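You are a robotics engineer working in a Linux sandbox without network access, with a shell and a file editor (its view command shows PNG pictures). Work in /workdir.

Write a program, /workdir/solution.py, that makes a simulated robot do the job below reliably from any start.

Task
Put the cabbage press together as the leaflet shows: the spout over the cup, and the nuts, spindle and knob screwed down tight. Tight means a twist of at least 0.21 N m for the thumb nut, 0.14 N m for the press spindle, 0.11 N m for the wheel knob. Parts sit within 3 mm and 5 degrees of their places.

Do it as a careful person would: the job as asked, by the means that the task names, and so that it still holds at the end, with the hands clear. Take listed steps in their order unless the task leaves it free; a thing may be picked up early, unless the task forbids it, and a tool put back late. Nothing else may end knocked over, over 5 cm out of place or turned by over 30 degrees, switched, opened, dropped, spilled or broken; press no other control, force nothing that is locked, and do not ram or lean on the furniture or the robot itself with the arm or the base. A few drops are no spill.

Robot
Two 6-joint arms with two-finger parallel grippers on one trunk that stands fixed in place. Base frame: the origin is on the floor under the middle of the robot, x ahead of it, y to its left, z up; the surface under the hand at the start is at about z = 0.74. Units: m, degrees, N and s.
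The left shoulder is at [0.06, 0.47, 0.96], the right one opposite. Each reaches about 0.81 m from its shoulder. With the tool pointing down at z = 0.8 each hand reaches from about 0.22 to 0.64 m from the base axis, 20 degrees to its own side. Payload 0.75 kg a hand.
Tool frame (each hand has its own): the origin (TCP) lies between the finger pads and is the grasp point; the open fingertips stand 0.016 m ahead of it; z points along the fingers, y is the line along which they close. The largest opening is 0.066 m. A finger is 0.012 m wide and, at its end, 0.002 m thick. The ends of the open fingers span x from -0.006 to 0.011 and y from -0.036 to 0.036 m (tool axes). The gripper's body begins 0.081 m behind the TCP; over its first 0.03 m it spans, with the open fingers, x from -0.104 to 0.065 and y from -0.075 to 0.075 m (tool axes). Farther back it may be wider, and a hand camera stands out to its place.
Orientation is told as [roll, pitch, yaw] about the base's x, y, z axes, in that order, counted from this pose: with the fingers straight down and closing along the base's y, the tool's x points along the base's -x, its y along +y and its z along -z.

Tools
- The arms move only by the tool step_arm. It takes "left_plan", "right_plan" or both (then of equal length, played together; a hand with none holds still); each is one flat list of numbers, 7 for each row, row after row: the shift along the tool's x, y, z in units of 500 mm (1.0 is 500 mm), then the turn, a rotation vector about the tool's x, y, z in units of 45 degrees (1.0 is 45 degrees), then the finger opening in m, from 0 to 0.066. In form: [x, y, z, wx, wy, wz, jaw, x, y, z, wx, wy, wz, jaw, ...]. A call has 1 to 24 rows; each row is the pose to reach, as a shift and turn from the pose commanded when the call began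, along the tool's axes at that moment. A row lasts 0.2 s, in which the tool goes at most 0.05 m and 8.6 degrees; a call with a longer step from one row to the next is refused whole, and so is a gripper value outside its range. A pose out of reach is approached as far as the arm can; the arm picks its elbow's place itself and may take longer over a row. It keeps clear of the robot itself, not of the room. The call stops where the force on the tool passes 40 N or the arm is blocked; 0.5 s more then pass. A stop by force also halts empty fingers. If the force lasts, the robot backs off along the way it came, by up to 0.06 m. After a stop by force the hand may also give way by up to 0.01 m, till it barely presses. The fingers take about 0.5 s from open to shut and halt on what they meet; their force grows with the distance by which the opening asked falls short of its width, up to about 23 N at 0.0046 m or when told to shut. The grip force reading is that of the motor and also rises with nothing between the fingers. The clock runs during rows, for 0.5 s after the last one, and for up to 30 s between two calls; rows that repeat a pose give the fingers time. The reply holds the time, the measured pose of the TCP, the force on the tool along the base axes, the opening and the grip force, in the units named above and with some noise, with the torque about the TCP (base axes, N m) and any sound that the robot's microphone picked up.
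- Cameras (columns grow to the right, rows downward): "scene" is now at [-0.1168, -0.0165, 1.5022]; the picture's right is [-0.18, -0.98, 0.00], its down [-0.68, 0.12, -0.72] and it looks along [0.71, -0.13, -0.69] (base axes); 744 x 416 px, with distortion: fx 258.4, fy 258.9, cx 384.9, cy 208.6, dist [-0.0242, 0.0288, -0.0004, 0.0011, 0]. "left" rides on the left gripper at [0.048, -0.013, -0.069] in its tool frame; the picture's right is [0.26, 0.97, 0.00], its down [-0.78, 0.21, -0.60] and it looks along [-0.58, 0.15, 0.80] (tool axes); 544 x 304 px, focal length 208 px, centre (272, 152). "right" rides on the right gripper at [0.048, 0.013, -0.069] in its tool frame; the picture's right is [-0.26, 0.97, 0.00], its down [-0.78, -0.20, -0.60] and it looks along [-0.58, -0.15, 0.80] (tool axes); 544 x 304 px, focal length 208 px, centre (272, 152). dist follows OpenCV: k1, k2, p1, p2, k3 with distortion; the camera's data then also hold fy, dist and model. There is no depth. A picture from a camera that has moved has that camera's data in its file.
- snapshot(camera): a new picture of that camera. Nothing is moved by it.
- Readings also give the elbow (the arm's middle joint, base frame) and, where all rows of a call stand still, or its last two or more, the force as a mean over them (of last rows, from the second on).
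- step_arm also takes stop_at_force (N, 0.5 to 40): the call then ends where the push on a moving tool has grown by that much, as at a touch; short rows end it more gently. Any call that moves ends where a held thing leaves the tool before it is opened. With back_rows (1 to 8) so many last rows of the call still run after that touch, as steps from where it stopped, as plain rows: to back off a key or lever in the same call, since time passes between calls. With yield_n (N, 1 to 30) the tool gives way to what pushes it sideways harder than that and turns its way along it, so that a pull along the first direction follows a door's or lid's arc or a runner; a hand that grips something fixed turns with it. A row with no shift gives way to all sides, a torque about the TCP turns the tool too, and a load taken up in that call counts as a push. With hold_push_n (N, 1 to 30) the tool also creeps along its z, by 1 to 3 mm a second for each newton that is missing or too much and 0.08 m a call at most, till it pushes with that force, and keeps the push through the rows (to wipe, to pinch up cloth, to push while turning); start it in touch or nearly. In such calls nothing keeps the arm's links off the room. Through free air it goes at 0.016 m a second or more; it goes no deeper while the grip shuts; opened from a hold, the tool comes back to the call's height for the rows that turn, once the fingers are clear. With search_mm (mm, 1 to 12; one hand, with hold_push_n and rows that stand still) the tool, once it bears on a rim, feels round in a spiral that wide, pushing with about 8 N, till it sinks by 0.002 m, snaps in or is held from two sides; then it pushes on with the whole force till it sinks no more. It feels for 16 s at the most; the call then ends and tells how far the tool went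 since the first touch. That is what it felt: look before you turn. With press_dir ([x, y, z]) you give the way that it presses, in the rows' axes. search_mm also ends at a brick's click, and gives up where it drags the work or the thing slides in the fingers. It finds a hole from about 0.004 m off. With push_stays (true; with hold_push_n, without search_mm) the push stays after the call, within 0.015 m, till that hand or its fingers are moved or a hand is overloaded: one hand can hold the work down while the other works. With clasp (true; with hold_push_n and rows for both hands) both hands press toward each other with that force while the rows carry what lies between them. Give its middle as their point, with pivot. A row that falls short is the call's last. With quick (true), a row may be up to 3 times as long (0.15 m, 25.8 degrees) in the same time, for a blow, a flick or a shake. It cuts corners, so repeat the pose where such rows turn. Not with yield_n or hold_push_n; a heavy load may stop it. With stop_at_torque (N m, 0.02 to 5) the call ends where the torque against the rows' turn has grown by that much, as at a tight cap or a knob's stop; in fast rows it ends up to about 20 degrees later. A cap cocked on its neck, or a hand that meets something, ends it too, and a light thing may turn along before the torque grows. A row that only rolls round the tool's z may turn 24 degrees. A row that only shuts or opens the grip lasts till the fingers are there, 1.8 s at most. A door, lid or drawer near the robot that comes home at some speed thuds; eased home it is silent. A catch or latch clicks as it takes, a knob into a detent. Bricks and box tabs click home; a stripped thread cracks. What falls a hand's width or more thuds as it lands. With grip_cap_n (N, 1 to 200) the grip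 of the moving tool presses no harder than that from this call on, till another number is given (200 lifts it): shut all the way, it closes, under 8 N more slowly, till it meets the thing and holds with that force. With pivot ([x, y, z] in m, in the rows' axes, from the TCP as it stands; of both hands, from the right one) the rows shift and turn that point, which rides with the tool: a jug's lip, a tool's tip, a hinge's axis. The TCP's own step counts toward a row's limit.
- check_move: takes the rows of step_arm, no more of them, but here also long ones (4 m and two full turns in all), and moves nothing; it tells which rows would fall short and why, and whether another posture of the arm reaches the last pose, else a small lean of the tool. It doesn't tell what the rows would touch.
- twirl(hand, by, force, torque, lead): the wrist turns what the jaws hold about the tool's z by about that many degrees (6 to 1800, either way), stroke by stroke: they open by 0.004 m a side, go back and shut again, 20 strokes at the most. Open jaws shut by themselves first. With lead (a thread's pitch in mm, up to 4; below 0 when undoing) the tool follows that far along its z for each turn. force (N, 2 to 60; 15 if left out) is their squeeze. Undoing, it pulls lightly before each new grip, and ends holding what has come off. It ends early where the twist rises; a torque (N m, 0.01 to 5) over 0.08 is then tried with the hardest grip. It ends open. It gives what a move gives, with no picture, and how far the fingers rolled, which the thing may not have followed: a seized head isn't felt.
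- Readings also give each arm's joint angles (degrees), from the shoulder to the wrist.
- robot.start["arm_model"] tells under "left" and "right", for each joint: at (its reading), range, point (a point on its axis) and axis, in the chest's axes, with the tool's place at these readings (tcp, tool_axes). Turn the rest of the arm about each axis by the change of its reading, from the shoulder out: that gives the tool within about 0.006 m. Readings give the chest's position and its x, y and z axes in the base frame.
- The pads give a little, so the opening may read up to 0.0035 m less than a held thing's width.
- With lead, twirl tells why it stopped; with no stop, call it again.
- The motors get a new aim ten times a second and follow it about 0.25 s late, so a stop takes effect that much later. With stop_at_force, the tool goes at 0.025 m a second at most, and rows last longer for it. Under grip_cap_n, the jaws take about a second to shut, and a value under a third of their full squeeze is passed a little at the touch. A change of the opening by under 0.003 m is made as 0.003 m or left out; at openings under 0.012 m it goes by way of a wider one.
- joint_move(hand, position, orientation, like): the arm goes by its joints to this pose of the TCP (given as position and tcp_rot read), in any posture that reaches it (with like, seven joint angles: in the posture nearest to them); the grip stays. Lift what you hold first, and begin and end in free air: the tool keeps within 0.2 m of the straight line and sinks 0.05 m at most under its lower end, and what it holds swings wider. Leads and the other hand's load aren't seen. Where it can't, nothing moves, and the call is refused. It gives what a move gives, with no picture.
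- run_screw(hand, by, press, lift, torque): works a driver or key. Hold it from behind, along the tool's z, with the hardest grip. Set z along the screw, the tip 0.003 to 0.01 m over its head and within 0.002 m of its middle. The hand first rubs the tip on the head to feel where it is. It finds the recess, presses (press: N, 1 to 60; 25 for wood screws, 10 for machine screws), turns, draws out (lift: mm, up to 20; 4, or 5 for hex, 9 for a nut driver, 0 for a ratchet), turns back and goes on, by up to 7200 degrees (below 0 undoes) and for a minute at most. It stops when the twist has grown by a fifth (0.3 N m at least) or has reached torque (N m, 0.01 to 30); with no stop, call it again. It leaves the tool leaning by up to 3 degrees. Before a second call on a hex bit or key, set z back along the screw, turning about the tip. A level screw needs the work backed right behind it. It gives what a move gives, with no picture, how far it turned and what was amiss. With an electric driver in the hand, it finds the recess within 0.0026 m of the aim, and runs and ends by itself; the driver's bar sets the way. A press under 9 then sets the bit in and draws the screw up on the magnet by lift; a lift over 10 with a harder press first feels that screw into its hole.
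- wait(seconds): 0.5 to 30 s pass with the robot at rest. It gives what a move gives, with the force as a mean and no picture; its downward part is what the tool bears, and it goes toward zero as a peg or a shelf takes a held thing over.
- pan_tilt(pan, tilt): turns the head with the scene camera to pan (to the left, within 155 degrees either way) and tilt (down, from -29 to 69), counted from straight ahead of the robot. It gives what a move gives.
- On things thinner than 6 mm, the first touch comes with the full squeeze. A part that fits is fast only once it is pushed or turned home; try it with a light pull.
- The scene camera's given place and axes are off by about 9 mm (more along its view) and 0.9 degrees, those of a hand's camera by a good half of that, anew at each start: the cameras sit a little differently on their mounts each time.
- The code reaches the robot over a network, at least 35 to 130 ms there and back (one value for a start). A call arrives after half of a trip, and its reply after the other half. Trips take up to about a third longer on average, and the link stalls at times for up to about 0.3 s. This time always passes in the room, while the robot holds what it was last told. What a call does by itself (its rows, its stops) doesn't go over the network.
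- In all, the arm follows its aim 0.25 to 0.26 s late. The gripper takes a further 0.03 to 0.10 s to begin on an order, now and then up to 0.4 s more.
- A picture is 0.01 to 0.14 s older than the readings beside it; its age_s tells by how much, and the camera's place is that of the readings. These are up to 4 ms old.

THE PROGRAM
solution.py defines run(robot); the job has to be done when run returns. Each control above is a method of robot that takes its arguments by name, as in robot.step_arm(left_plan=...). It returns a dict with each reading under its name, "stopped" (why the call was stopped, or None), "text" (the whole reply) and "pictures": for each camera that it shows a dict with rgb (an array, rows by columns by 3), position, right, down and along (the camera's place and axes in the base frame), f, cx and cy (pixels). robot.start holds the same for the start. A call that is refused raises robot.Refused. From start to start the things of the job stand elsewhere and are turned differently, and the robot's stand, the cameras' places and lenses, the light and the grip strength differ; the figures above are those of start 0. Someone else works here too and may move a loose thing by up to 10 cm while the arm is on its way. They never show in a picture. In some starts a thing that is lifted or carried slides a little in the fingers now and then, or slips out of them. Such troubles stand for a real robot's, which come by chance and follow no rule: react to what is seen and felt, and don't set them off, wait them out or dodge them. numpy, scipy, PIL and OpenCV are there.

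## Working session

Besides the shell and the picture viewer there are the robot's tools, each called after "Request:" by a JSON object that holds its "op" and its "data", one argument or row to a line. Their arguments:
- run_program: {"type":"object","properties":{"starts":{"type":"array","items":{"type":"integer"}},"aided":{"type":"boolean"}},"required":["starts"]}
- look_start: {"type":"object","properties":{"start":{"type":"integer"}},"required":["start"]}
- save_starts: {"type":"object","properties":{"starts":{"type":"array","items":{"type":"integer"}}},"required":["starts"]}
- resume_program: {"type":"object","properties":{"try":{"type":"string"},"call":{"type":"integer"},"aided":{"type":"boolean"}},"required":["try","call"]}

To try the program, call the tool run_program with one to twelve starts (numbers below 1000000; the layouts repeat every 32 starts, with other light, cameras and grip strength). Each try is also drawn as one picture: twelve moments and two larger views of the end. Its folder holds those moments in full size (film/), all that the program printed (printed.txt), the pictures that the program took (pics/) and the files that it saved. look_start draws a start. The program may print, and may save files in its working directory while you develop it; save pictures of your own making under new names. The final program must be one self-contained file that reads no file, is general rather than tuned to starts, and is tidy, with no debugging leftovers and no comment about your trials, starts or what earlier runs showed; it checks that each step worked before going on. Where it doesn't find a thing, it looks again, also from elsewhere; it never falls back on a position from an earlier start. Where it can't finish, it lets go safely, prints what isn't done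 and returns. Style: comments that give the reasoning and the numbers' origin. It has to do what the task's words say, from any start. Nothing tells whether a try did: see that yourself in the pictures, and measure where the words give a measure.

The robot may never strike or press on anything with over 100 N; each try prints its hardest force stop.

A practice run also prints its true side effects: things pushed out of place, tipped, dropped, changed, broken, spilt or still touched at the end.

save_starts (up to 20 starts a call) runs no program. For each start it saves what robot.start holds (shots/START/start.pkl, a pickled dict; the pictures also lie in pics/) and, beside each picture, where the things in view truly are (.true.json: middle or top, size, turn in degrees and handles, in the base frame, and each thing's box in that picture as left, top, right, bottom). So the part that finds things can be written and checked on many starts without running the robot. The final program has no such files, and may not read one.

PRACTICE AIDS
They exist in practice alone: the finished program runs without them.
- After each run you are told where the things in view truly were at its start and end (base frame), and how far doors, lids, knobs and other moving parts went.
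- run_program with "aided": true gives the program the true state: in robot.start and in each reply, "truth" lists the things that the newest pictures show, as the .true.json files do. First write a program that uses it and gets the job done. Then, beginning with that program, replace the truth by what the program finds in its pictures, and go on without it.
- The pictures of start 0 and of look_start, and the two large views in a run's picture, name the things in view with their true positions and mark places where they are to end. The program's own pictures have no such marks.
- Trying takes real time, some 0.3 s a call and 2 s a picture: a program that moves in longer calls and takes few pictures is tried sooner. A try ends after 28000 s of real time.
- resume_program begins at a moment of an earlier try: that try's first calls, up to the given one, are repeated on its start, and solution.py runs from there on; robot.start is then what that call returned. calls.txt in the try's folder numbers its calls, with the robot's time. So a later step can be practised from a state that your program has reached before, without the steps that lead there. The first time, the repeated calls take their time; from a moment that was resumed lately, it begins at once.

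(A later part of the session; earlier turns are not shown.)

View /workdir/v/b.png

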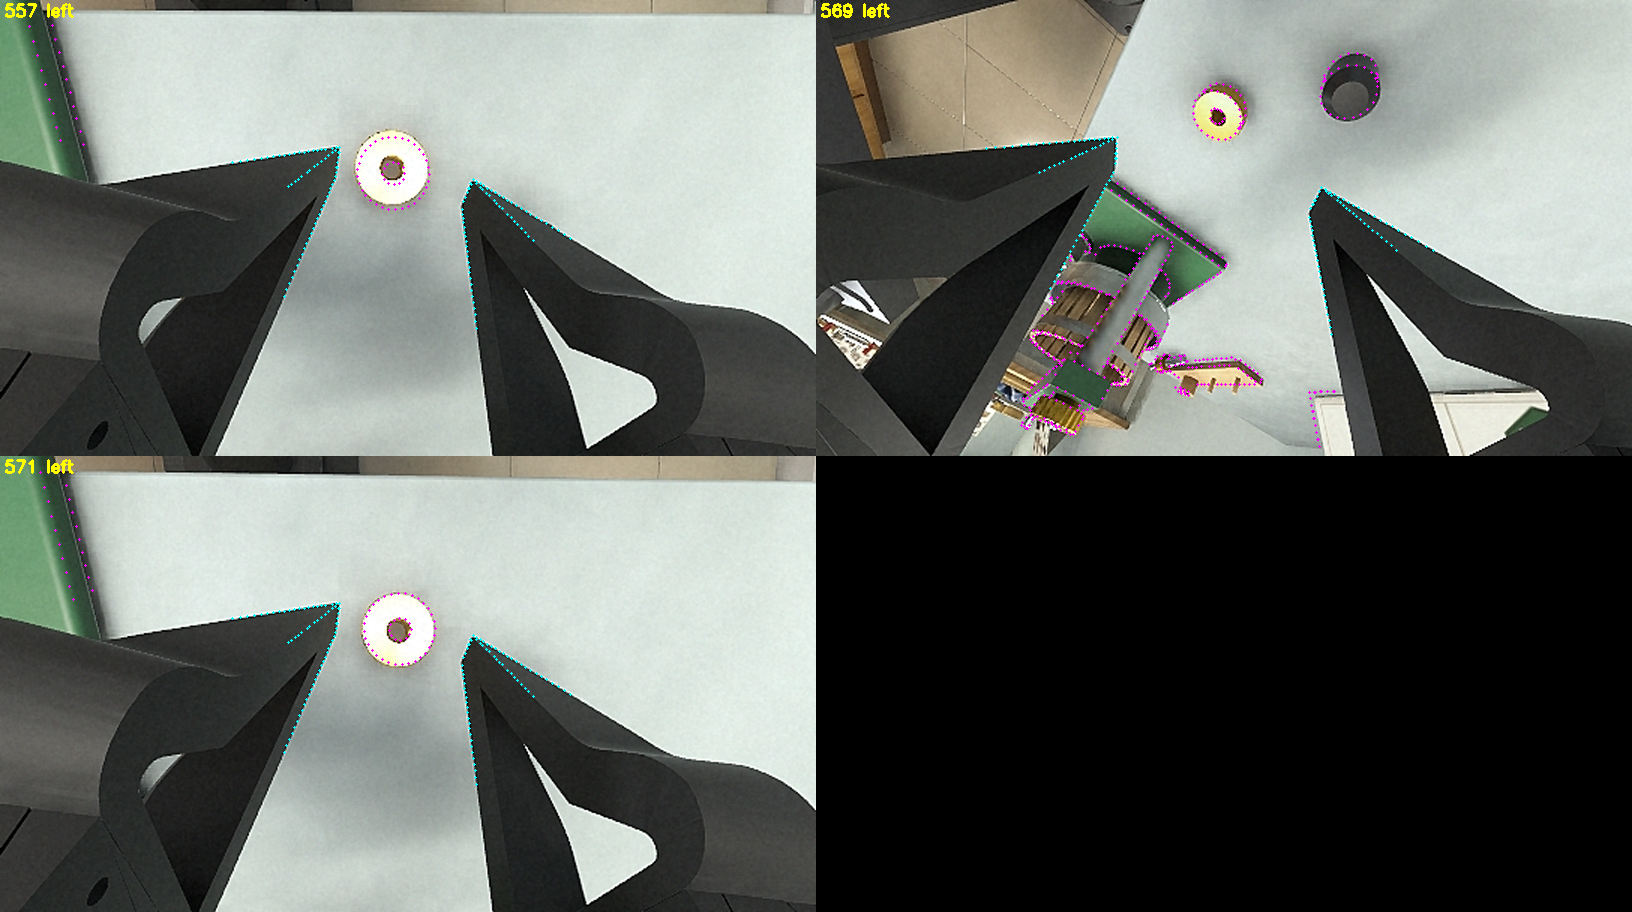

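```bash
cd /workdir/dev; python3 sum.py 059 219; L=../runs/059_start219/log.txt; grep -n "ACTION.*spindle\|TROUBLE\|TRUTH press spindle\|prove spindle" $L | cut -c1-190 | head -50; sed -n '1750,1776p' $L | cut -c1-170
```

```text
219/27 front -0.26 | S193 cup:l0.6 ~nutL:l1.4 >>0.47,0.00 pan:l0.3 bas:l0.3 plu:r0.5 sleR:r0.4 sleL:r2.9 bea:r0.9 nutL:l0.2 nutR:r0.2 ~spi:r14.6 [1775: the grip on the spindle is 12 mm wide] >>0.41,-0.05 >>0.41,-0.08 >>0.44,-0.07 >>0.41,0.05 [2133: no way was found to put the spindle in] ~spi:r14.7 [2188: the grip on the spindle is 12 mm wide] [2267: no way was found to put the spindle in] [2303: no way was found to put the spindle in] [2338: no way was found to put the spindle in] >>0.54,0.01  t 1374.7
117:        prove spindle: q=1.00 d=1.00 c=0.65 n=38 ev=22 [ 0.644 -0.042  0.753] 100 lean 83 x 0.93 askew 
118:        prove spindle: q=0.77 d=0.77 c=0.62 n=36 ev=17 [ 0.643 -0.026  0.752] 121 lean 95 x 0.59 askew 
119:        prove spindle: q=0.82 d=0.82 c=0.47 n=30 ev=14 [ 0.646 -0.027  0.755] -102 lean 85 x 0.78 askew 
120:        prove spindle: q=0.43 d=0.43 c=0.32 n=34 ev=2 [ 0.607 -0.001  0.778] 0 lean 0 x 0.36  
121:        prove spindle: q=0.43 d=0.43 c=0.31 n=34 ev=2 [0.596 0.01  0.788] 0 lean 4 x 0.39 askew CLASH
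1759:ACTION relay spindle ('right', np.float64(14.6), array([ 0.57 , -0.237,  0.749]), 'tilt', 44) t 1043.5
1775:TROUBLE the grip on the spindle is 12 mm wide
1786:        TRUTH press spindle [0.643, -0.041, 0.754] yaw -86.0 tilt 90 [0.74, 0.768] 
1828:        prove spindle: q=0.41 d=0.41 c=0.30 n=46 ev=4 [ 0.636 -0.287  0.779] -100 lean 0 x 0.29  CLASH
1829:        prove spindle: q=1.09 d=1.09 c=0.78 n=64 ev=47 [ 0.667 -0.043  0.753] 80 lean 88 x 0.86 askew 
1830:        prove spindle: q=0.94 d=0.94 c=0.71 n=52 ev=31 [ 0.679 -0.03   0.753] -145 lean 88 x 0.72 askew 
1831:        prove spindle: q=0.51 d=0.51 c=0.61 n=60 ev=4 [ 0.665 -0.04   0.753] 20 lean 82 x 0.44 askew 
1832:        prove spindle: q=0.50 d=0.50 c=0.39 n=58 ev=12 [ 0.662 -0.047  0.778] 0 lean 0 x 0.44  
2133:TROUBLE no way was found to put the spindle in
2144:        TRUTH press spindle [0.665, -0.038, 0.754] yaw 140.0 tilt 90 [0.736, 0.771] 
2172:ACTION relay spindle ('right', np.float64(14.7), array([ 0.542, -0.175,  0.749]), 'tilt', 51) t 1239.6
2188:TROUBLE the grip on the spindle is 12 mm wide
2199:        TRUTH press spindle [0.665, -0.038, 0.754] yaw 140.0 tilt 90 [0.736, 0.771] 
2239:        prove spindle: q=1.07 d=1.07 c=0.79 n=67 ev=47 [ 0.678 -0.052  0.752] 26 lean 89 x 0.9 askew 
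2240:        prove spindle: q=0.81 d=0.81 c=0.65 n=64 ev=29 [ 0.694 -0.046  0.753] -150 lean 90 x 0.78 askew 
2241:        prove spindle: q=0.96 d=0.96 c=0.74 n=66 ev=41 [ 0.677 -0.053  0.753] 41 lean 84 x 0.75 askew 
2242:        prove spindle: q=0.45 d=0.45 c=0.34 n=59 ev=9 [ 0.673 -0.059  0.778] 0 lean 0 x 0.39  
2267:TROUBLE no way was found to put the spindle in
2278:        TRUTH press spindle [0.676, -0.047, 0.754] yaw 109.0 tilt 90 [0.736, 0.771] 
2303:TROUBLE no way was found to put the spindle in
2314:        TRUTH press spindle [0.676, -0.047, 0.754] yaw 109.0 tilt 90 [0.736, 0.771] 
2338:TROUBLE no way was found to put the spindle in
2349:        TRUTH press spindle [0.676, -0.047, 0.754] yaw 109.0 tilt 90 [0.736, 0.771] 
2485:        TRUTH press spindle [0.676, -0.047, 0.754] yaw 109.0 tilt 90 [0.736, 0.771] 
   ROLL 20 at 121 M 0.37 0.21 
      #544 t=1041.0  R n=1 p=[470.8 -84.6 909.3] F=[2.2, -0.6, 6.2] w=27.4/33.1   
   ROLL 8 at 128 M 0.56 0.4 
   LEFT nut right 0.4 best 0.4 slips 0
        TRUTH thumb nut [0.467, 0.087, 0.898] yaw -179.0 tilt 0 [0.891, 0.906] 
        TRUTH thumb nut [0.467, -0.083, 0.899] yaw 139.0 tilt 0 [0.892, 0.907] 
      #545 t=1042.1  R n=1 p=[471.2 -83.9 907.5] F=[-14.1, -12.8, -2.3] w=46.3/0.0   
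      #546 t=1043.5  R n=4 p=[471.1 -83.9 946.1] F=[-14.0, -13.4, -3.9] w=46.3/0.0   
==== ['spindle'] None after call 546 t=1043.5 cpu=299
ACTION relay spindle ('right', np.float64(14.6), array([ 0.57 , -0.237,  0.749]), 'tilt', 44) t 1043.5
travel right [ 0.633 -0.089  0.797] spare 5.4 rows 17
      #547 t=1060.7  R n=22 p=[632.3 -91.4 791.8] F=[1.7, 1.7, 2.9] w=41.3/0.0   
      #548 picture right
        fit spindle: ok  q=0.90 n=140 sur=1 step=[-0.2  0.3  0.4 -0.1  0.5  0.6]
   settle right [  5.9   7.3 -13.4] 0.7 [ 0.  -0.2 -0.1 -0.1  0.1] [1.3 1.  1.5 0.9 1.8]
      #549 t=1061.9  R n=2 p=[639.3 -83.9 780.5] F=[-14.4, -7.0, 3.6] w=41.3/0.1   
   settle right [-0.8 -0.4 -2.3] 0.2 [ 0.  -0.2  0.1 -0.1 -0.2] [1.3 1.  1.3 0.9 1.4]
      #550 picture right
        fit spindle: ok  q=0.85 n=153 sur=1 step=[-0.2 -0.2 -0.  -0.1  0.1  0.1]
   settle right [  4.2   4.4 -21. ] 0.2 [ 0.  -0.2  0.1 -0.1 -0.2] [1.3 1.  1.3 0.9 1.4]
      #551 t=1063.3  R n=2 p=[643.4 -79.7 758.1] F=[-14.1, -8.8, 4.7] w=41.3/0.0   
   settle right [0.2 0.3 1.5] 0.1 [ 0.1 -0.2 -0.  -0.3  0. ] [1.4 1.  1.4 1.1 1.7]
      #552 picture right
        fit spindle: ok  q=0.85 n=181 sur=2 step=[-0.4  0.   0.3 -0.3  0.1 -0.2]
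      #553 t=1064.6  R n=1 p=[643.7 -78.5 758.7] F=[-13.7, -9.5, 4.9] w=12.5/32.6   
TROUBLE the grip on the spindle is 12 mm wide
        TRUTH juice cup [0.39, 0.002, 0.767] yaw -96.0 tilt 0 [0.754, 0.78] 
```

```bash
cd /workdir/dev; for a in 221:730 224:423 227:329; do L=../runs/059_start${a%:*}/log.txt; sed -n "$((${a#*:}-32)),${a#*:}p" $L | grep -v "settle\|picture" | cut -c1-170 | tail -16; echo; done; python3 sum.py 059 220 226 224 223 218 222
```

```text
   AT spindle [1.5 2.9 0.1] lean [-12.5 -55.5]
        TRUTH press spindle [0.604, -0.176, 0.753] yaw -159.0 tilt 80 [0.729, 0.777] 
==== ['sleeve right'] None after call 197 t=394.5 cpu=164
ACTION relay nut right ('left', np.float64(9.2), array([0.4  , 0.237, 0.74 ]), 'tilt', 20) t 394.5
travel left [ 0.461 -0.039  0.798] spare 2.0 rows 11
      #198 t=408.4  L n=10 p=[457.5 -39.9 797.8] F=[-10.8, 13.1, 2.2] w=43.0/0.0   
        fit nut right: ok  q=0.82 n=92 sur=3 step=[-0.8  0.9 -0.1  0.1  0.1  0. ]
      #200 t=409.5  L n=2 p=[464.4 -41.2 778.7] F=[-9.8, 13.7, 2.3] w=43.0/0.1   
        fit nut right: ok  q=0.77 n=104 sur=1 step=[-0.3  0.3  0.2  0.1  0.  -0.1]
      #202 t=410.8  L n=2 p=[466.  -43.9 758.9] F=[-11.1, 13.9, 3.3] w=43.0/0.1   
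        fit nut right: ok  q=0.72 n=118 sur=1 step=[-0.1  0.4  0.1  0.1  0.1 -0. ]
      #204 t=411.9  L n=1 p=[466.5 -45.1 758.9] F=[-1.6, 1.7, 1.5] w=27.9/29.6   
      #205 t=413.2  L n=4 p=[465.7 -46.  800.4] F=[6.7, -9.4, -5.6] w=27.9/29.7   
        fit nut right: ok  q=0.71 n=105 sur=1 step=[-0.5 -0.3  0.8 -0.1  0.1 -0. ]
   in hand [ 2.   0.1 -1.6 -0.2  0.7  0. ]
TROUBLE the nut right lies badly in the hand

travel left [0.29 0.4  1.06] spare 2.6 rows 16
      #98 t=219.0  L n=15 p=[ 290.5  400.2 1062.9] F=[4.9, -1.4, 2.0] w=59.1/0.0   
travel right [0.377 0.067 0.798] spare 13.0 rows 16
      #99 t=222.7  R n=15 p=[377.7  65.6 796. ] F=[0.6, 0.9, 2.4] w=42.9/0.0   
        fit nut right: ok  q=0.76 n=92 sur=4 step=[ 0.6 -0.7  1.3  0.1  0.  -0. ]
      #101 t=223.9  R n=2 p=[380.7  70.7 778.6] F=[-7.3, -12.5, 2.5] w=42.9/0.1   
        fit nut right: ok  q=0.76 n=103 sur=2 step=[ 0.  -0.4  0.6  0.   0.  -0. ]
      #103 t=225.0  R n=2 p=[383.7  71.5 759.5] F=[-7.4, -12.8, 3.1] w=42.9/0.0   
      #104 t=225.8  R n=1 p=[384.8  73.2 760. ] F=[-0.5, -3.3, 3.4] w=42.9/0.0   
      #105 t=226.6  R n=1 p=[383.2  71.5 758.5] F=[-2.7, -5.9, 3.0] w=42.9/0.1   
        fit nut right: ok  q=0.78 n=117 sur=2 step=[-0.3 -0.3  0.7 -0.  -0.   0. ]
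      #107 t=227.7  R n=1 p=[382.5  72.3 757.9] F=[-2.7, -5.5, 2.9] w=27.0/30.6   
      #108 t=229.1  R n=4 p=[381.7  69.9 793.2] F=[2.0, 2.3, -6.5] w=27.0/31.4   
        fit nut right: ok  q=0.87 n=92 sur=1 step=[ 0.1 -0.4  0.4 -0.6  0.1  0. ]
   in hand [-0.  -0.1 -1.2  0.3  0.3  0.3]
TROUBLE the nut right lies badly in the hand

travel left [0.29 0.4  1.06] spare 2.0 rows 16
      #85 t=206.2  L n=15 p=[ 293.1  399.5 1064.6] F=[5.2, -1.8, 4.2] w=58.7/0.0   
travel right [0.364 0.019 0.799] spare 13.8 rows 13
      #86 t=209.2  R n=12 p=[363.4  17.8 799. ] F=[-2.9, -2.0, 2.3] w=42.9/0.0   
        fit nut right: ok  q=0.89 n=88 sur=2 step=[-0.3  0.1  1.   0.   0.  -0. ]
      #88 t=210.3  R n=2 p=[366.7  21.3 780.8] F=[-6.8, -12.6, 2.2] w=42.9/0.0   
      #89 t=211.1  R n=1 p=[365.7  21.9 780.3] F=[0.6, -1.7, 1.9] w=42.9/0.1   
        fit nut right: ok  q=0.85 n=99 sur=5 step=[-0.3  0.5  0.8 -0.2 -0.1 -0. ]
      #91 t=212.1  R n=2 p=[366.6  23.7 762. ] F=[-5.0, -10.8, 3.8] w=42.9/0.1   
      #92 t=212.9  R n=1 p=[365.9  22.  758.5] F=[-3.9, -6.3, 2.7] w=42.9/0.0   
        fit nut right: ok  q=0.81 n=120 sur=3 step=[-0.  -0.4  0.7  0.1  0.  -0. ]
      #94 t=213.9  R n=1 p=[364.3  22.4 757.2] F=[-6.6, -11.0, 3.3] w=28.3/21.9   
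      #95 t=215.3  R n=4 p=[364.4  20.9 791.9] F=[0.4, 0.7, -6.0] w=28.3/21.8   
        fit nut right: ok  q=0.79 n=108 sur=1 step=[-1.1  0.4  0.2  0.3  0.5 -0.1]
   in hand [-0.8  0.2 -2.  -0.6 -0.4 -0.1]
TROUBLE the nut right lies badly in the hand

218/26 front -0.26 | S210 cup:l0.2 pan:l0.2 bas:l0.0 plu:l0.5 ~nutL:l0.9 >>0.36,0.04 sleR:r0.3 sleL:r1.7 ~spi:r2.7 bea:r0.3 nutL:l0.1 nutR:r0.1 spi:r3.0 [1899: the spindle does not sit right] spi:l-0.1 whe:r0.4 kno:l0.0 >>0.49,0.06  t 1331.4
220/28 front -0.25 | S168 cup:l0.2 pan:l0.2 bas:l0.1 plu:l0.4 ~bea:r1.3 ~nutL:l0.8 ~nutR:r1.5 >>0.41,0.01 sleR:r0.9 sleL:r1.6 bea:r0.3 >>0.41,0.05 nutL:l0.1 nutR:r0.1 ~spi:r2.7 spi:r1.7 whe:r0.9 kno:l0.1 >>0.54,0.10 [2556: sliding the press: stopped in row 5 (left hand): t] >>0.54,0.10 [2638: sliding the press: stopped in row 7 (right hand):] >>0.54,0.10  t 1402.7
222/30 front -0.26 base:11mm@(0.514,0.119) lean 0 board:12mm@(0.613,-0.111) lean 0 basket:18mm@(0.649,0.433) lean 0 knob:14mm@(0.529,0.338) lean 0 beam:9mm@(0.490,-0.113) lean 0 cup:9mm@(0.372,0.227) lean 0 nut left:13mm@(0.534,0.278) lean 0 sleeve left:11mm@(0.584,-0.058) lean 0 sleeve right:12mm@(0.610,-0.106) lean 0 | S292 cup:l0.2 pan:l0.3 bas:l-0.0 plu:l0.3 [740: the left arm was stopped: stopped in row 5 (left h] plu:l0.3 ~bea:r1.3 ~nutR:l1.3 >>0.40,0.04 sleR:r0.9 [1088: lifting the sleeve right: stopped in row 4 (right] sleR:r0.9 sleL:l2.8 bea:r0.8 [1596: the beam does not go all the way down] bea:r1.0 nutL:l0.0 nutR:l0.5 ~spi:r2.3 spi:r3.1 whe:r0.9 [2621: the wheel is not where it was] whe:r0.9 kno:l0.1 >>0.53,0.12  t 1649.1
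223/31 front -0.26 | S531 ~spi:r5.1 cup:l0.4 pan:l0.4 bas:l0.3 plu:l0.6 >>0.44,-0.03 sleR:r0.0 sleL:r1.6 bea:r0.3 nutL:l0.2 >>0.40,-0.04 nutR:r0.1 [2139: the nut right is not where it was] nutR:r0.2 spi:r3.9 whe:r0.0 kno:l0.5 >>0.48,0.01  t 1689.1
224/0 front -0.26 | S165 cup:l0.8 ~nutR:r1.8 [423: the nut right lies badly in the hand] ~nutR:r1.8 >>0.40,-0.03 pan:l0.3 bas:l0.0 plu:r0.1 sleR:r0.4 sleL:r0.9 bea:r0.0 [1083: lifting the beam: stopped in row 4 (right hand): t] bea:r0.0 [1344: the beam does not sit right] bea:r-0.0 nutL:l0.2 nutR:r0.1 ~spi:r8.3 [2116: the right hand was stopped: out of reach] ~spi:r9.5 [2175: the grip on the spindle is 0 mm wide] ~spi:r5.3 spi:r3.2 whe:r0.0 kno:l0.4 >>0.53,0.01  t 1533.4
226/2 front -0.26 | S149 cup:l0.2 pan:l0.2 bas:l0.0 plu:l0.4 ~nutL:l1.1 ~sleL:r2.1 >>0.38,0.03 sleR:r0.0 sleL:l0.9 bea:r0.4 nutL:l0.0 nutR:r0.2 ~spi:r7.1 spi:r1.6 whe:r0.5 kno:l0.2 >>0.48,0.06  t 1277.8
```

```bash
cd /workdir/dev; L=../runs/059_start220/log.txt; sed -n '2500,2720p' $L | grep -v "settle\|picture\|fit \|TRUTH [^p]\|TRUTH press [pls]" | cut -c1-250; grep -n "STOP" ../runs/059_start2*/log.txt | grep -v "torque\|left the tool" | cut -c1-260
```

```text
ACTION slide base [0.539 0.103 0.74 ] t 1255.6
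travel left [0.404 0.158 0.85 ] spare 1.5 rows 19
      #770 t=1261.2  L n=24 p=[355.2 185.3 900.6] F=[6.9, -3.7, -2.8] w=35.6/0.1   
      #771 t=1262.5  L n=4 p=[404.7 154.6 850.7] F=[-5.6, 4.4, 3.4] w=35.6/0.0   
travel right [ 0.418 -0.074  0.837] spare 2.0 rows 22
      #773 t=1268.5  R n=24 p=[ 318.1 -193.4  967.5] F=[-6.6, -4.5, -0.6] w=36.4/0.1   
      #774 t=1270.9  R n=9 p=[420.4 -72.1 838. ] F=[-8.1, -6.0, 2.5] w=36.4/0.1   
      #776 t=1272.8  L n=4 p=[408.5 127.8 822.1] F=[-5.2, 5.5, 3.2] w=35.6/0.0   
      #777 t=1274.1  R n=4 p=[418.  -41.4 811.3] F=[-6.1, -6.4, 4.0] w=36.4/0.1   
      #778 t=1275.1  L n=1 p=[407.4 126.7 821.9] F=[-5.1, 7.0, 7.0] w=18.4/33.0 R n=1 p=[416.9 -40.5 811. ] F=[-8.8, -8.5, 5.2] w=18.4/33.1   
      #779 t=1277.4  L n=9 p=[423.4 132.2 821.5] F=[-19.2, -1.7, -3.6] w=18.4/32.4 R n=9 p=[436.  -29.7 809.6] F=[-17.9, -7.7, -6.5] w=16.2/31.8   
   SLID 1 6 [[6.1, 4.6], [1.1, -0.9]]
      #780 t=1278.8  L n=4 p=[447.5 139.1 821.9] F=[-22.1, -2.4, 1.4] w=18.4/33.1 R n=4 p=[463.2 -21.8 810. ] F=[-18.6, -8.5, -4.1] w=15.8/32.9   
   SLID 2 6 [[4.2, 7.7], [-5.9, 1.1]]
      #781 t=1280.1  L n=4 p=[466.5 146.4 822. ] F=[-24.5, -2.3, 0.6] w=18.4/33.2 R n=4 p=[484.3 -14.3 810. ] F=[-17.4, -10.6, -3.6] w=15.8/33.2   
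   SLID 3 6 [[7.4, 10.4], [-6.8, 3.6]]
      #782 t=1281.5  L n=4 p=[487.1 154.5 821.8] F=[-28.6, -3.2, 3.5] w=18.4/33.0 R n=4 p=[507.   -5.4 810.4] F=[-18.3, -11.7, -4.3] w=15.8/32.9   
   SLID 4 6 [[8.8, 12.3], [-9.3, 4.6]]
      #783 t=1283.3  L n=5 p=[509.7 162.4 822. ] F=[0.3, 0.8, -0.5] w=18.4/33.1 R n=5 p=[529.    2.8 810.7] F=[2.5, 2.2, -3.1] w=15.5/33.1  STOP stopped in row 5 (left hand): the arm was blocked (hand on something outside); the commanded pose is now 
   SLID 5 6 [[8.4, 14.3], [-11.1, 6.4]]
      #784 t=1284.2  L n=1 p=[509.6 162.4 822. ] F=[4.1, -1.7, -6.9] w=18.4/32.7 R n=1 p=[528.9   2.7 810.9] F=[3.2, 4.4, -9.0] w=15.5/32.9   
      #785 t=1285.2  L n=1 p=[510.4 162.  826.4] F=[1.8, -1.4, -4.2] w=36.4/0.0 R n=1 p=[529.1   2.7 813.8] F=[0.0, 1.1, -5.1] w=36.4/0.1   
      #786 t=1286.5  L n=4 p=[508.6 186.2 865.8] F=[8.8, -3.8, -4.9] w=36.4/0.1   
      #787 t=1287.9  R n=4 p=[528.7 -27.8 852.6] F=[13.0, 9.7, -4.1] w=36.4/0.0   
TROUBLE sliding the press: stopped in row 5 (left hand): the arm was blocked (hand on something outside); the commanded pose is now the measured one
        TRUTH press base [0.385, 0.045, 0.823] yaw -86.0 tilt 0 [0.74, 0.907] 
        TRUTH peg board [0.623, -0.114, 0.758] yaw -69.0 tilt 0 [0.74, 0.776] 
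==== [] None after call 787 t=1287.9 cpu=266
      #788 t=1288.6  L n=1 p=[508.9 185.9 869.3] F=[0.2, -0.3, -5.2] w=36.4/0.0   
      #789 t=1290.2  L n=5 p=[504.5 208.5 935.5] F=[6.3, -3.6, -3.6] w=36.4/0.0   
      #790 t=1291.0  R n=1 p=[527.2 -28.3 856.9] F=[0.2, 0.7, -6.1] w=36.4/0.0   
      #791 t=1292.5  R n=5 p=[524.6 -54.  924. ] F=[12.2, 7.4, -3.0] w=36.4/0.0   
      #792 t=1293.3 joint_move L n=0 p=[503.9 208.4 936.2] F=[-5.0, 1.4, -1.8] w=36.4/0.1 {'position': [0.5, 0.205, 0.941], 'like': [17.4, 21.1, 0.0, 98.9, 53.9, 48.5, -99.4], 'orientation': [8.574, -45.048, -87.75]}  
travel left [0.29 0.4  1.06] spare 6.6 rows 15
      #793 t=1298.7  L n=24 p=[ 290.3  400.3 1062.9] F=[7.0, -0.8, 2.7] w=36.4/0.1   
      #794 t=1299.6  L n=1 p=[ 289.9  400.6 1063. ] F=[5.9, -1.5, 3.8] w=65.9/0.0   
      #795 t=1300.5 joint_move R n=0 p=[523.8 -55.3 923.6] F=[-0.6, 0.9, -1.4] w=36.4/0.0 {'position': [0.525, -0.046, 0.941], 'like': [31.7, 38.7, 0.0, 72.3, 55.4, 45.7, -83.7], 'orientation': [-4.487, -52.107, 85.692]}  
travel right [ 0.29 -0.4   1.06] spare 10.6 rows 16
      #796 t=1305.9  R n=24 p=[ 300.6 -390.3 1058.3] F=[6.0, 2.1, 3.9] w=36.4/0.1   
      #797 t=1306.6  R n=1 p=[ 290.  -402.1 1060.2] F=[6.6, 2.7, 3.8] w=36.4/0.1   
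      #798 t=1307.6  R n=1 p=[ 289.2 -403.5 1060.2] F=[6.1, 2.5, 2.7] w=65.9/0.0   
==== [] None after call 799 t=1307.6 cpu=267
ACTION slide base [0.541 0.101 0.74 ] t 1307.6
travel left [0.5   0.195 0.837] spare 6.7 rows 21
      #800 t=1313.6  L n=24 p=[370.4 234.  946.4] F=[-4.6, -0.1, 1.3] w=36.0/0.0   
      #801 t=1315.6  L n=7 p=[500.7 195.9 837.5] F=[-7.8, 3.4, 2.9] w=36.0/0.1   
travel right [ 0.525 -0.039  0.824] spare 8.1 rows 17
      #803 t=1321.5  R n=24 p=[500.7 -71.4 885.8] F=[-9.6, -5.8, 2.3] w=36.0/0.0   
      #804 t=1322.7  R n=3 p=[523.4 -36.8 824.9] F=[-10.3, -7.1, 4.3] w=36.0/0.1   
      #806 t=1324.4  L n=4 p=[507.9 164.9 810.9] F=[-7.2, 4.5, 4.5] w=36.0/0.1   
      #807 t=1325.7  R n=4 p=[527.4  -7.2 799.1] F=[-9.6, -7.4, 5.3] w=36.0/0.1   
      #808 t=1326.7  L n=1 p=[508.6 164.3 810.8] F=[-8.3, 4.6, 4.2] w=17.6/33.0 R n=1 p=[527.8  -6.8 798.9] F=[-13.9, -11.5, 5.5] w=18.7/32.7   
      #809 t=1328.5  L n=10 p=[509.5 164.8 810.9] F=[-1.1, 0.8, 0.5] w=17.6/33.3 R n=10 p=[529.4  -5.7 798.9] F=[9.0, 6.8, -1.9] w=18.7/32.6  STOP stopped in row 7 (right hand): the force on the tool passed its limit at 40 N (the readings are from af
   SLID 1 2 [[15.4, 10.4], [4.6, 9.0]]
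      #810 t=1329.2  L n=1 p=[509.3 164.7 810.9] F=[-3.9, 1.1, -5.3] w=17.6/32.2 R n=1 p=[529.3  -5.9 799.1] F=[3.1, 3.3, -8.9] w=18.7/33.7   
      #811 t=1330.2  L n=1 p=[510.9 164.1 812.4] F=[0.3, 0.4, -5.0] w=35.6/0.1 R n=1 p=[529.5  -4.7 801.8] F=[-0.9, -0.2, -6.3] w=35.6/0.1   
      #812 t=1331.6  L n=4 p=[508.1 191.2 846.3] F=[8.1, -3.1, -5.4] w=35.6/0.0   
      #813 t=1332.9  R n=4 p=[529.  -35.4 839.7] F=[13.0, 8.3, -6.0] w=35.6/0.0   
TROUBLE sliding the press: stopped in row 7 (right hand): the force on the tool passed its limit at 40 N (the readings are from after the stop); the commanded pose is now the measured one
        TRUTH press base [0.491, 0.081, 0.823] yaw -83.0 tilt 0 [0.74, 0.907] 
        TRUTH peg board [0.623, -0.114, 0.758] yaw -69.0 tilt 0 [0.74, 0.776] 
==== [] None after call 813 t=1332.9 cpu=268
      #814 t=1333.7  L n=1 p=[509.9 190.8 848.4] F=[0.4, -0.2, -5.4] w=35.6/0.1   
      #815 t=1335.2  L n=5 p=[505.6 214.  910.5] F=[8.3, -3.0, -4.7] w=35.6/0.1   
      #816 t=1336.0  R n=1 p=[528.5 -34.9 845.3] F=[5.0, 2.8, -5.4] w=35.6/0.2   
      #817 t=1337.5  R n=5 p=[526.4 -61.3 911. ] F=[12.6, 7.3, -4.9] w=35.6/0.1   
      #818 t=1338.5 joint_move L n=0 p=[506.  214.6 911. ] F=[0.8, 0.8, 0.8] w=35.6/0.1 {'position': [0.499, 0.209, 0.913], 'like': [15.8, 22.9, 0.0, 104.9, 68.4, 45.2, -113.7], 'orientation': [9.905, -50.842, -86.296]}  
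travel left [0.29 0.4  1.06] spare 2.0 rows 16
      #819 t=1343.9  L n=24 p=[ 298.7  385.9 1054.5] F=[6.0, -0.4, 2.7] w=35.6/0.0   
      #820 t=1344.8  L n=1 p=[ 290.3  399.  1060.9] F=[5.9, -0.3, 4.3] w=35.6/0.1   
      #821 t=1345.7  L n=1 p=[ 290.   399.3 1060.7] F=[7.0, 0.0, 3.0] w=65.9/0.0   
      #822 t=1346.5 joint_move R n=0 p=[526.4 -62.3 911.2] F=[1.5, -0.4, -0.8] w=35.6/0.1 {'position': [0.525, -0.051, 0.927], 'like': [29.2, 40.7, 0.0, 75.0, 67.6, 47.9, -97.1], 'orientation': [-3.447, -58.285, 87.385]}  
travel right [ 0.29 -0.4   1.06] spare 6.9 rows 17
      #823 t=1351.9  R n=24 p=[ 317.2 -359.6 1053.6] F=[8.5, 2.7, 2.9] w=35.6/0.1   
      #824 t=1353.0  R n=3 p=[ 289.2 -398.5 1060.7] F=[6.4, 2.4, 2.7] w=35.6/0.0   
      #825 t=1354.0  R n=1 p=[ 288.9 -400.2 1060.2] F=[6.7, 2.7, 2.8] w=65.5/0.0   
==== [] None after call 826 t=1354.0 cpu=268
ACTION slide base [0.541 0.1   0.74 ] t 1354.0
travel left [0.501 0.195 0.837] spare 6.9 rows 20
      #827 t=1360.0  L n=24 p=[392.8 235.6 945.7] F=[-7.5, 1.4, 1.3] w=35.6/0.0   
      #828 t=1361.8  L n=6 p=[501.  194.9 837.6] F=[-6.1, 4.0, 3.6] w=35.6/0.1   
travel right [ 0.526 -0.039  0.824] spare 7.9 rows 17
      #830 t=1367.7  R n=24 p=[515.  -56.2 859.1] F=[-10.1, -6.1, 3.5] w=35.6/0.1   
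      #831 t=1368.7  R n=2 p=[526.3 -40.5 823.2] F=[-9.3, -6.5, 3.8] w=35.6/0.0   
      #833 t=1370.6  L n=4 p=[508.1 166.7 810. ] F=[-6.3, 3.8, 3.6] w=35.6/0.0   
      #834 t=1372.0  R n=4 p=[529.2  -4.3 801.2] F=[-12.1, -9.1, 3.9] w=35.6/0.1   
      #835 t=1373.0  L n=1 p=[508.9 166.3 809.7] F=[-7.2, 2.9, 4.0] w=18.0/32.7 R n=1 p=[529.6  -4.  801.4] F=[-11.4, -8.3, 5.8] w=18.0/33.2   
      #836 t=1375.5  L n=10 p=[516.8 169.3 809.2] F=[-25.3, -2.7, 4.2] w=18.0/32.2 R n=10 p=[537.6   4.  801.6] F=[-16.4, -12.1, -4.0] w=15.8/32.8   
   SLID 1 2 [[8.4, 7.7], [-2.3, 1.7]]
      #837 t=1376.9  L n=4 p=[534.2 175.9 809.5] F=[-26.2, -3.5, 5.1] w=18.4/32.6 R n=4 p=[548.7  10.2 801.9] F=[-19.1, -14.7, -3.3] w=15.8/33.2   
   SLID 2 2 [[7.3, 11.4], [-7.8, 5.6]]
      #838 t=1377.9  L n=2 p=[538.7 181.6 809.8] F=[-7.3, -14.5, -3.7] w=18.4/33.1 R n=2 p=[554.   16.3 802.3] F=[-21.8, -18.9, -1.6] w=15.8/32.8   
../runs/059_start220/log.txt:2550:      #783 t=1283.3  L n=5 p=[509.7 162.4 822. ] F=[0.3, 0.8, -0.5] w=18.4/33.1 R n=5 p=[529.    2.8 810.7] F=[2.5, 2.2, -3.1] w=15.5/33.1  STOP stopped in row 5 (left hand): the arm was blocked (hand on something outside); th
../runs/059_start220/log.txt:2632:      #809 t=1328.5  L n=10 p=[509.5 164.8 810.9] F=[-1.1, 0.8, 0.5] w=17.6/33.3 R n=10 p=[529.4  -5.7 798.9] F=[9.0, 6.8, -1.9] w=18.7/32.6  STOP stopped in row 7 (right hand): the force on the tool passed its limit at 40 N (
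../runs/059_start221/log.txt:2323:      #638 t=1097.7  L n=4 p=[532.6 156.7 810.9] F=[12.8, -3.3, -2.4] w=18.5/30.0 R n=4 p=[542.4  -8.1 819.7] F=[21.8, 20.1, -7.9] w=15.3/30.0  STOP stopped in row 4 (left hand): the arm was blocked; the commanded pose is now 
../runs/059_start226/log.txt:363:      #94 t=203.0  L n=1 p=[337.9 314.6 772.5] F=[-0.4, 1.1, 3.2] w=4.1/1.5  STOP stopped in row 1 (left hand): the force on the tool passed its limit at 40 N (the readings are from after the stop); the commanded pose is now th
```

```bash
cd /workdir; ls; wc -l src/*.py; cat src/head.txt; ls dev; ls runs | tail -20
```

```text
bak
crop.py
dev
geo.pkl
kin0.py
lst.py
mounts.pkl
pics
runs
shots
solution.py
src
start0
v
views.pkl
   216 src/a_geometry.py
    84 src/b_chain.py
   206 src/c_pictures.py
   109 src/d_shapes.py
   178 src/e_world.py
   107 src/f_sight.py
   164 src/g2_plans.py
   342 src/g3_bench.py
    64 src/g_room.py
   265 src/h_arms.py
   121 src/i_eyes.py
   292 src/j_skills.py
   125 src/k_screws.py
   403 src/m_search.py
   187 src/n_job.py
  2863 total
"""Put the cabbage press together.

The parts are found by fitting their known shapes to the cameras' pictures; one Kalman filter keeps
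their poses together with the errors of the arms and of the cameras' mounts. They go in in the leaflet's
order, each under the eyes of the hands' cameras, and each is checked on its seat before the next one.
After any trouble the hands are freed, what has moved is looked for again, and the step is planned anew.
"""
__pycache__
aimerr.py
ba.py
bench.py
build.py
calw.py
col.py
det.py
det2.py
dry.py
dry2.py
ed.py
err.py
err2.py
exp.py
fing.py
fing2.py
flip.py
fric.py
geo.py
guard.py
haul.py
haul2.py
inhand.py
lag.py
lags.py
lay.py
layouts
layouts_new
lg.sh
mock.py
mock2.py
mont.py
off.py
pan.py
proto.py
prv.py
rec.py
riv.py
sag.py
shape.py
show.py
showfit.py
spc.py
spfit.py
spfit2.py
spfront.py
spfront2.py
spfront3.py
spmine.py
spout.py
sprect.py
sprect2.py
stick.py
stick2.py
stub.py
sum.py
t1.py
t2.py
t3.py
t4.py
t5.py
t6.py
top.py
tr.py
turn.py
vac.py
why.py
xl.py
zoom.py
058_start189
058_start190
058_start191
058_start196
058_start206
058_start208
058_start210
059_start216
059_start217
059_start218
059_start219
059_start220
059_start221
059_start222
059_start223
059_start224
059_start225
059_start226
059_start227
060_start217
```

```bash
cd /workdir; cat src/n_job.py
```

```text
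from m_search import *

# ----------------------------------------------------------------------------
# The job.
# ----------------------------------------------------------------------------

WATCHED = ('sleeve', 'beam', 'spindle')  # the hand that holds these cannot see their guides well
TURNED = dict(dict.fromkeys(THREADS, Screwing), pan=Aiming)
PATIENCE, MOST_STEPS = 4, 70             # troubles in a row, and steps in all, before the job is given up


class Job:
    def __init__(self, robot):
        self.robot, self.world = robot, World(robot.start)
        self.arms = Arms(robot, self.world)
        self.eyes = Eyes(self.arms)
        self.search, self.bench = Search(self.arms, self.eyes), None
        self.todo, self.loose = list(SEATS), None        # loose: a part that is on but has yet to be turned home
        self.troubles, self.shaken = 0, False

    def seated(self, name):
        """Whether a part sits on its seat within what the task allows, but for the turn that is still to come."""
        T, seat = inverse(self.world.at('base')) @ self.world.at(name), SEATS[name]
        off, length = T[:3, 3] / MM - seat.place, THREADS.get(kind_of(name), Thread(0, 0, 0)).length
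        turned = min(abs(wrap(yaw_of(T) - yaw * DEG)) for yaw in seat.yaws) if seat.yaws else 0
        note('   SEATED?', name, off.round(1), round(lean_of(T) / DEG, 1), round(turned / DEG, 1))  #dev
        return size(off[:2]) < 2.7 and -3 - length < off[2] < 3 and lean_of(T) < 4.5 * DEG and turned < 20 * DEG

    def inspect(self, name, cameras=()):
        """Whether the part is seen to sit right: by the cameras as they stand, else from two more sides."""
        seen = [name in self.eyes.look_at_press(camera, name) for camera in cameras]
        for hand in sorted(HANDS, key=lambda hand: range_to(hand, self.world.at(name)[:3, 3])):
            if any(seen) and self.seated(name):
                break
            if self.eyes.face(hand, middle_of(name, self.world.at(name)), 0.2, 35 * DEG):
                seen.append(name in self.eyes.look_at_press(hand, name))
        truth_of(kind_of(name))  #dev
        if not any(seen):
            self.world.drop(name)
        return any(seen) and self.seated(name)

    def accept(self, name):
        """The part is in: from now on it goes with the press."""
        world = self.world
        world.attach(name, 'base')
        seat = pose(carry(world.at('base'), np.multiply(SEATS[name].place, MM)), about(2, yaw_of(world.at(name))))
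        ways = [0, 1, 3, 4] + [2] * (kind_of(name) not in THREADS)
        world.assume(name, 'base', seat, np.eye(6)[ways], np.array([0.7 * MM, 0.7 * MM, 0.5 * MM, 0.5 * DEG, 0.5 * DEG])[ways])
        self.todo.remove(name)
        self.loose, self.troubles = name if kind_of(name) in TURNED else None, 0

    def rise(self, name):
        """How far a part must go straight up to come free."""
        T = inverse(self.world.at('base')) @ self.world.at(name)
        on_guide = size(T[:2, 3] / MM - SEATS[name].place[:2]) < 15
        return max(LIFT, on_guide * ((SEATS[name].place[2] + SEATS[name].entry) * MM + HOVER - T[2, 3]))

    def slide(self, goal, ways):
        before = self.world.at('base')
        try:
            Sliding(self.arms, self.eyes, goal, ways).run()
        finally:
            if size((self.world.at('base') - before)[:2, 3]) > 0.02:         # part of the way is progress, too
                self.troubles = 0

    def act(self, action):
        what, name, how = action
        note('ACTION', what, name, (how.hand, round(how.cost, 1), how.goal[:3, 3], 'tilt', round(np.degrees(np.arccos(-(how.goal @ how.grip)[2, 2])))) if what != 'slide' else how[0][:3, 3], 't', S['t'])  #dev
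        if what == 'slide':
            return self.slide(*how)
        carrying = Carrying(self.arms, self.eyes, name, how.hand)
        carrying.take(how, self.rise(name))
        if what == 'relay':
            self.bench.relays[name] += 1
            return carrying.lay_down(Stop(self.world, name, how.goal))
        carrying.build_in(watched=kind_of(name) in WATCHED or self.troubles > 0)
        if not self.inspect(name, carrying.cameras):
            raise Trouble(f'the {name} does not sit right')
        self.accept(name)

    def away(self):
        return size((self.world.at('base') - self.bench.home)[:2, 3]) > NEAR_HOME + 5 * MM

    def clear_hand(self, hand):
        """Lay down what the hand holds; else open it and draw it back."""
        world, arms, name = self.world, self.arms, self.world.held(hand)
        arms.relax(hand)
        if name:
            carrying, bases = Carrying(arms, self.eyes, name, hand), [world.at('base'), self.bench.home]
            if world.at(name)[2, 3] < TABLE + 0.22:
                carrying.check(arms.glide(hand, shifted(world.at(hand), self.rise(name) * EZ)), 'lifting')
            self.eyes.look(hand, name)
            # If it cannot be set down as it should rest, it goes down as it hangs.
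            balls, T = arms.cloud(hand), world.at(name)
            hanging = pose((T[2, 3] - (balls[:, 2] - balls[:, 3]).min() + TABLE + PRESS + 1 * MM) * EZ, T[:3, :3])
            stops = [self.bench.aside_stop(name, bases, rest) for rest in [*restings(name, T), hanging]]
            carrying.lay_down(next((stop for stop in stops if best_goal(stop, hand) is not None), stops[-1]))
        elif world.at(hand)[2, 3] < PARK[hand][2, 3] - 0.05:
            if arms.jaw[hand] == 0:
                arms.grip(hand, world.opening[hand] + AIR)
            arms.glide(hand, backed_off(world.at(hand), 0.06))

    def regroup(self):
        """After a trouble: free the hands and see how things lie."""
        for hand in sorted(HANDS, key=lambda hand: bool(self.world.held(hand))):
            self.clear_hand(hand)
        if self.bench:
            self.search.update()
        if self.loose and not self.inspect(self.loose):
            self.world.attach(self.loose, None)
            self.todo, self.loose = [self.loose] + self.todo, None
            self.search.update()
        for name in self.todo[:2] if self.bench else ():         # one that slipped over its guide may have gone home by itself
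            if self.seated(name) and self.inspect(name):
                self.accept(name)
        self.shaken = False

    def survey(self):
        self.bench, self.troubles = Bench(self.world, self.search.survey()), 0

    def build(self):
        if self.loose:
            TURNED[kind_of(self.loose)](self.arms, self.eyes, self.loose).run()
            self.world.attach(self.loose, 'base')
            self.loose, self.troubles = None, 0
            return
        action = self.bench.next_action(self.todo)
        if action is None:
            raise Trouble(f'no way was found to put the {self.todo[0]} in')
        self.act(action)

    def take_back(self):
        action = self.bench.way_home(self.todo)
        if action is None:
            raise Trouble('no way was found to slide the press back')
        self.act(action)

    def attempt(self, step):
        try:
            step()
        except (Trouble, self.robot.Refused) as trouble:
            print(f'Trouble: {trouble}.')
            note('TROUBLE', trouble); truth_of('')  #dev
            self.troubles, self.shaken = self.troubles + 1, True

    def persist(self, step, needed):
        """Repeat a step while it is needed."""
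        for _ in range(MOST_STEPS):
            if self.troubles > PATIENCE or not (self.shaken or needed()):
                break
            checkpoint(self, f'{self.todo[:1]} {self.loose}')  #dev
            self.attempt(self.regroup if self.shaken else step)

    def astray(self):
        """A last look from both sides: the parts of the press that should show there and do not."""
        missed = {name: 0 for name in ['base', *SEATS] if name not in self.todo}
        for hand in HANDS:
            if self.eyes.face(hand, self.world.at('base')[:3, 3] + 0.1 * EZ, 0.28, 50 * DEG):
                picture = self.eyes.picture(hand)
                for name in missed:
                    missed[name] += self.eyes.fit(hand, picture, name).fails()
        return [name for name in missed if missed[name] == 2]

    def finish(self):
        if self.bench and not self.shaken:
            for name in self.astray():
                print(f'Not done: the {name} is no longer seen in its place.')
        truth_of('')  #dev
        for hand in HANDS:
            self.arms.travel(hand, PARK[hand])

    def run(self):
        self.persist(self.survey, lambda: self.bench is None)
        if self.bench:
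            self.persist(self.build, lambda: self.todo or self.loose)
            self.troubles = min(self.troubles, PATIENCE - 1)     # a half-built press is taken back as well
            self.persist(self.take_back, self.away)
        self.attempt(self.finish)
        undone = [f'the {self.loose} is not turned home'] * bool(self.loose) + [f'the {name} is not in' for name in self.todo]
        if self.bench and self.away():
            undone.append('the press is not back in its place')
        print('Not done: ' + '; '.join(undone) + '.' if undone else 'All parts are in and screwed down.')
        note('END', undone, 't', S['t'])  #dev


def run(robot):
    Job(robot).run()
```

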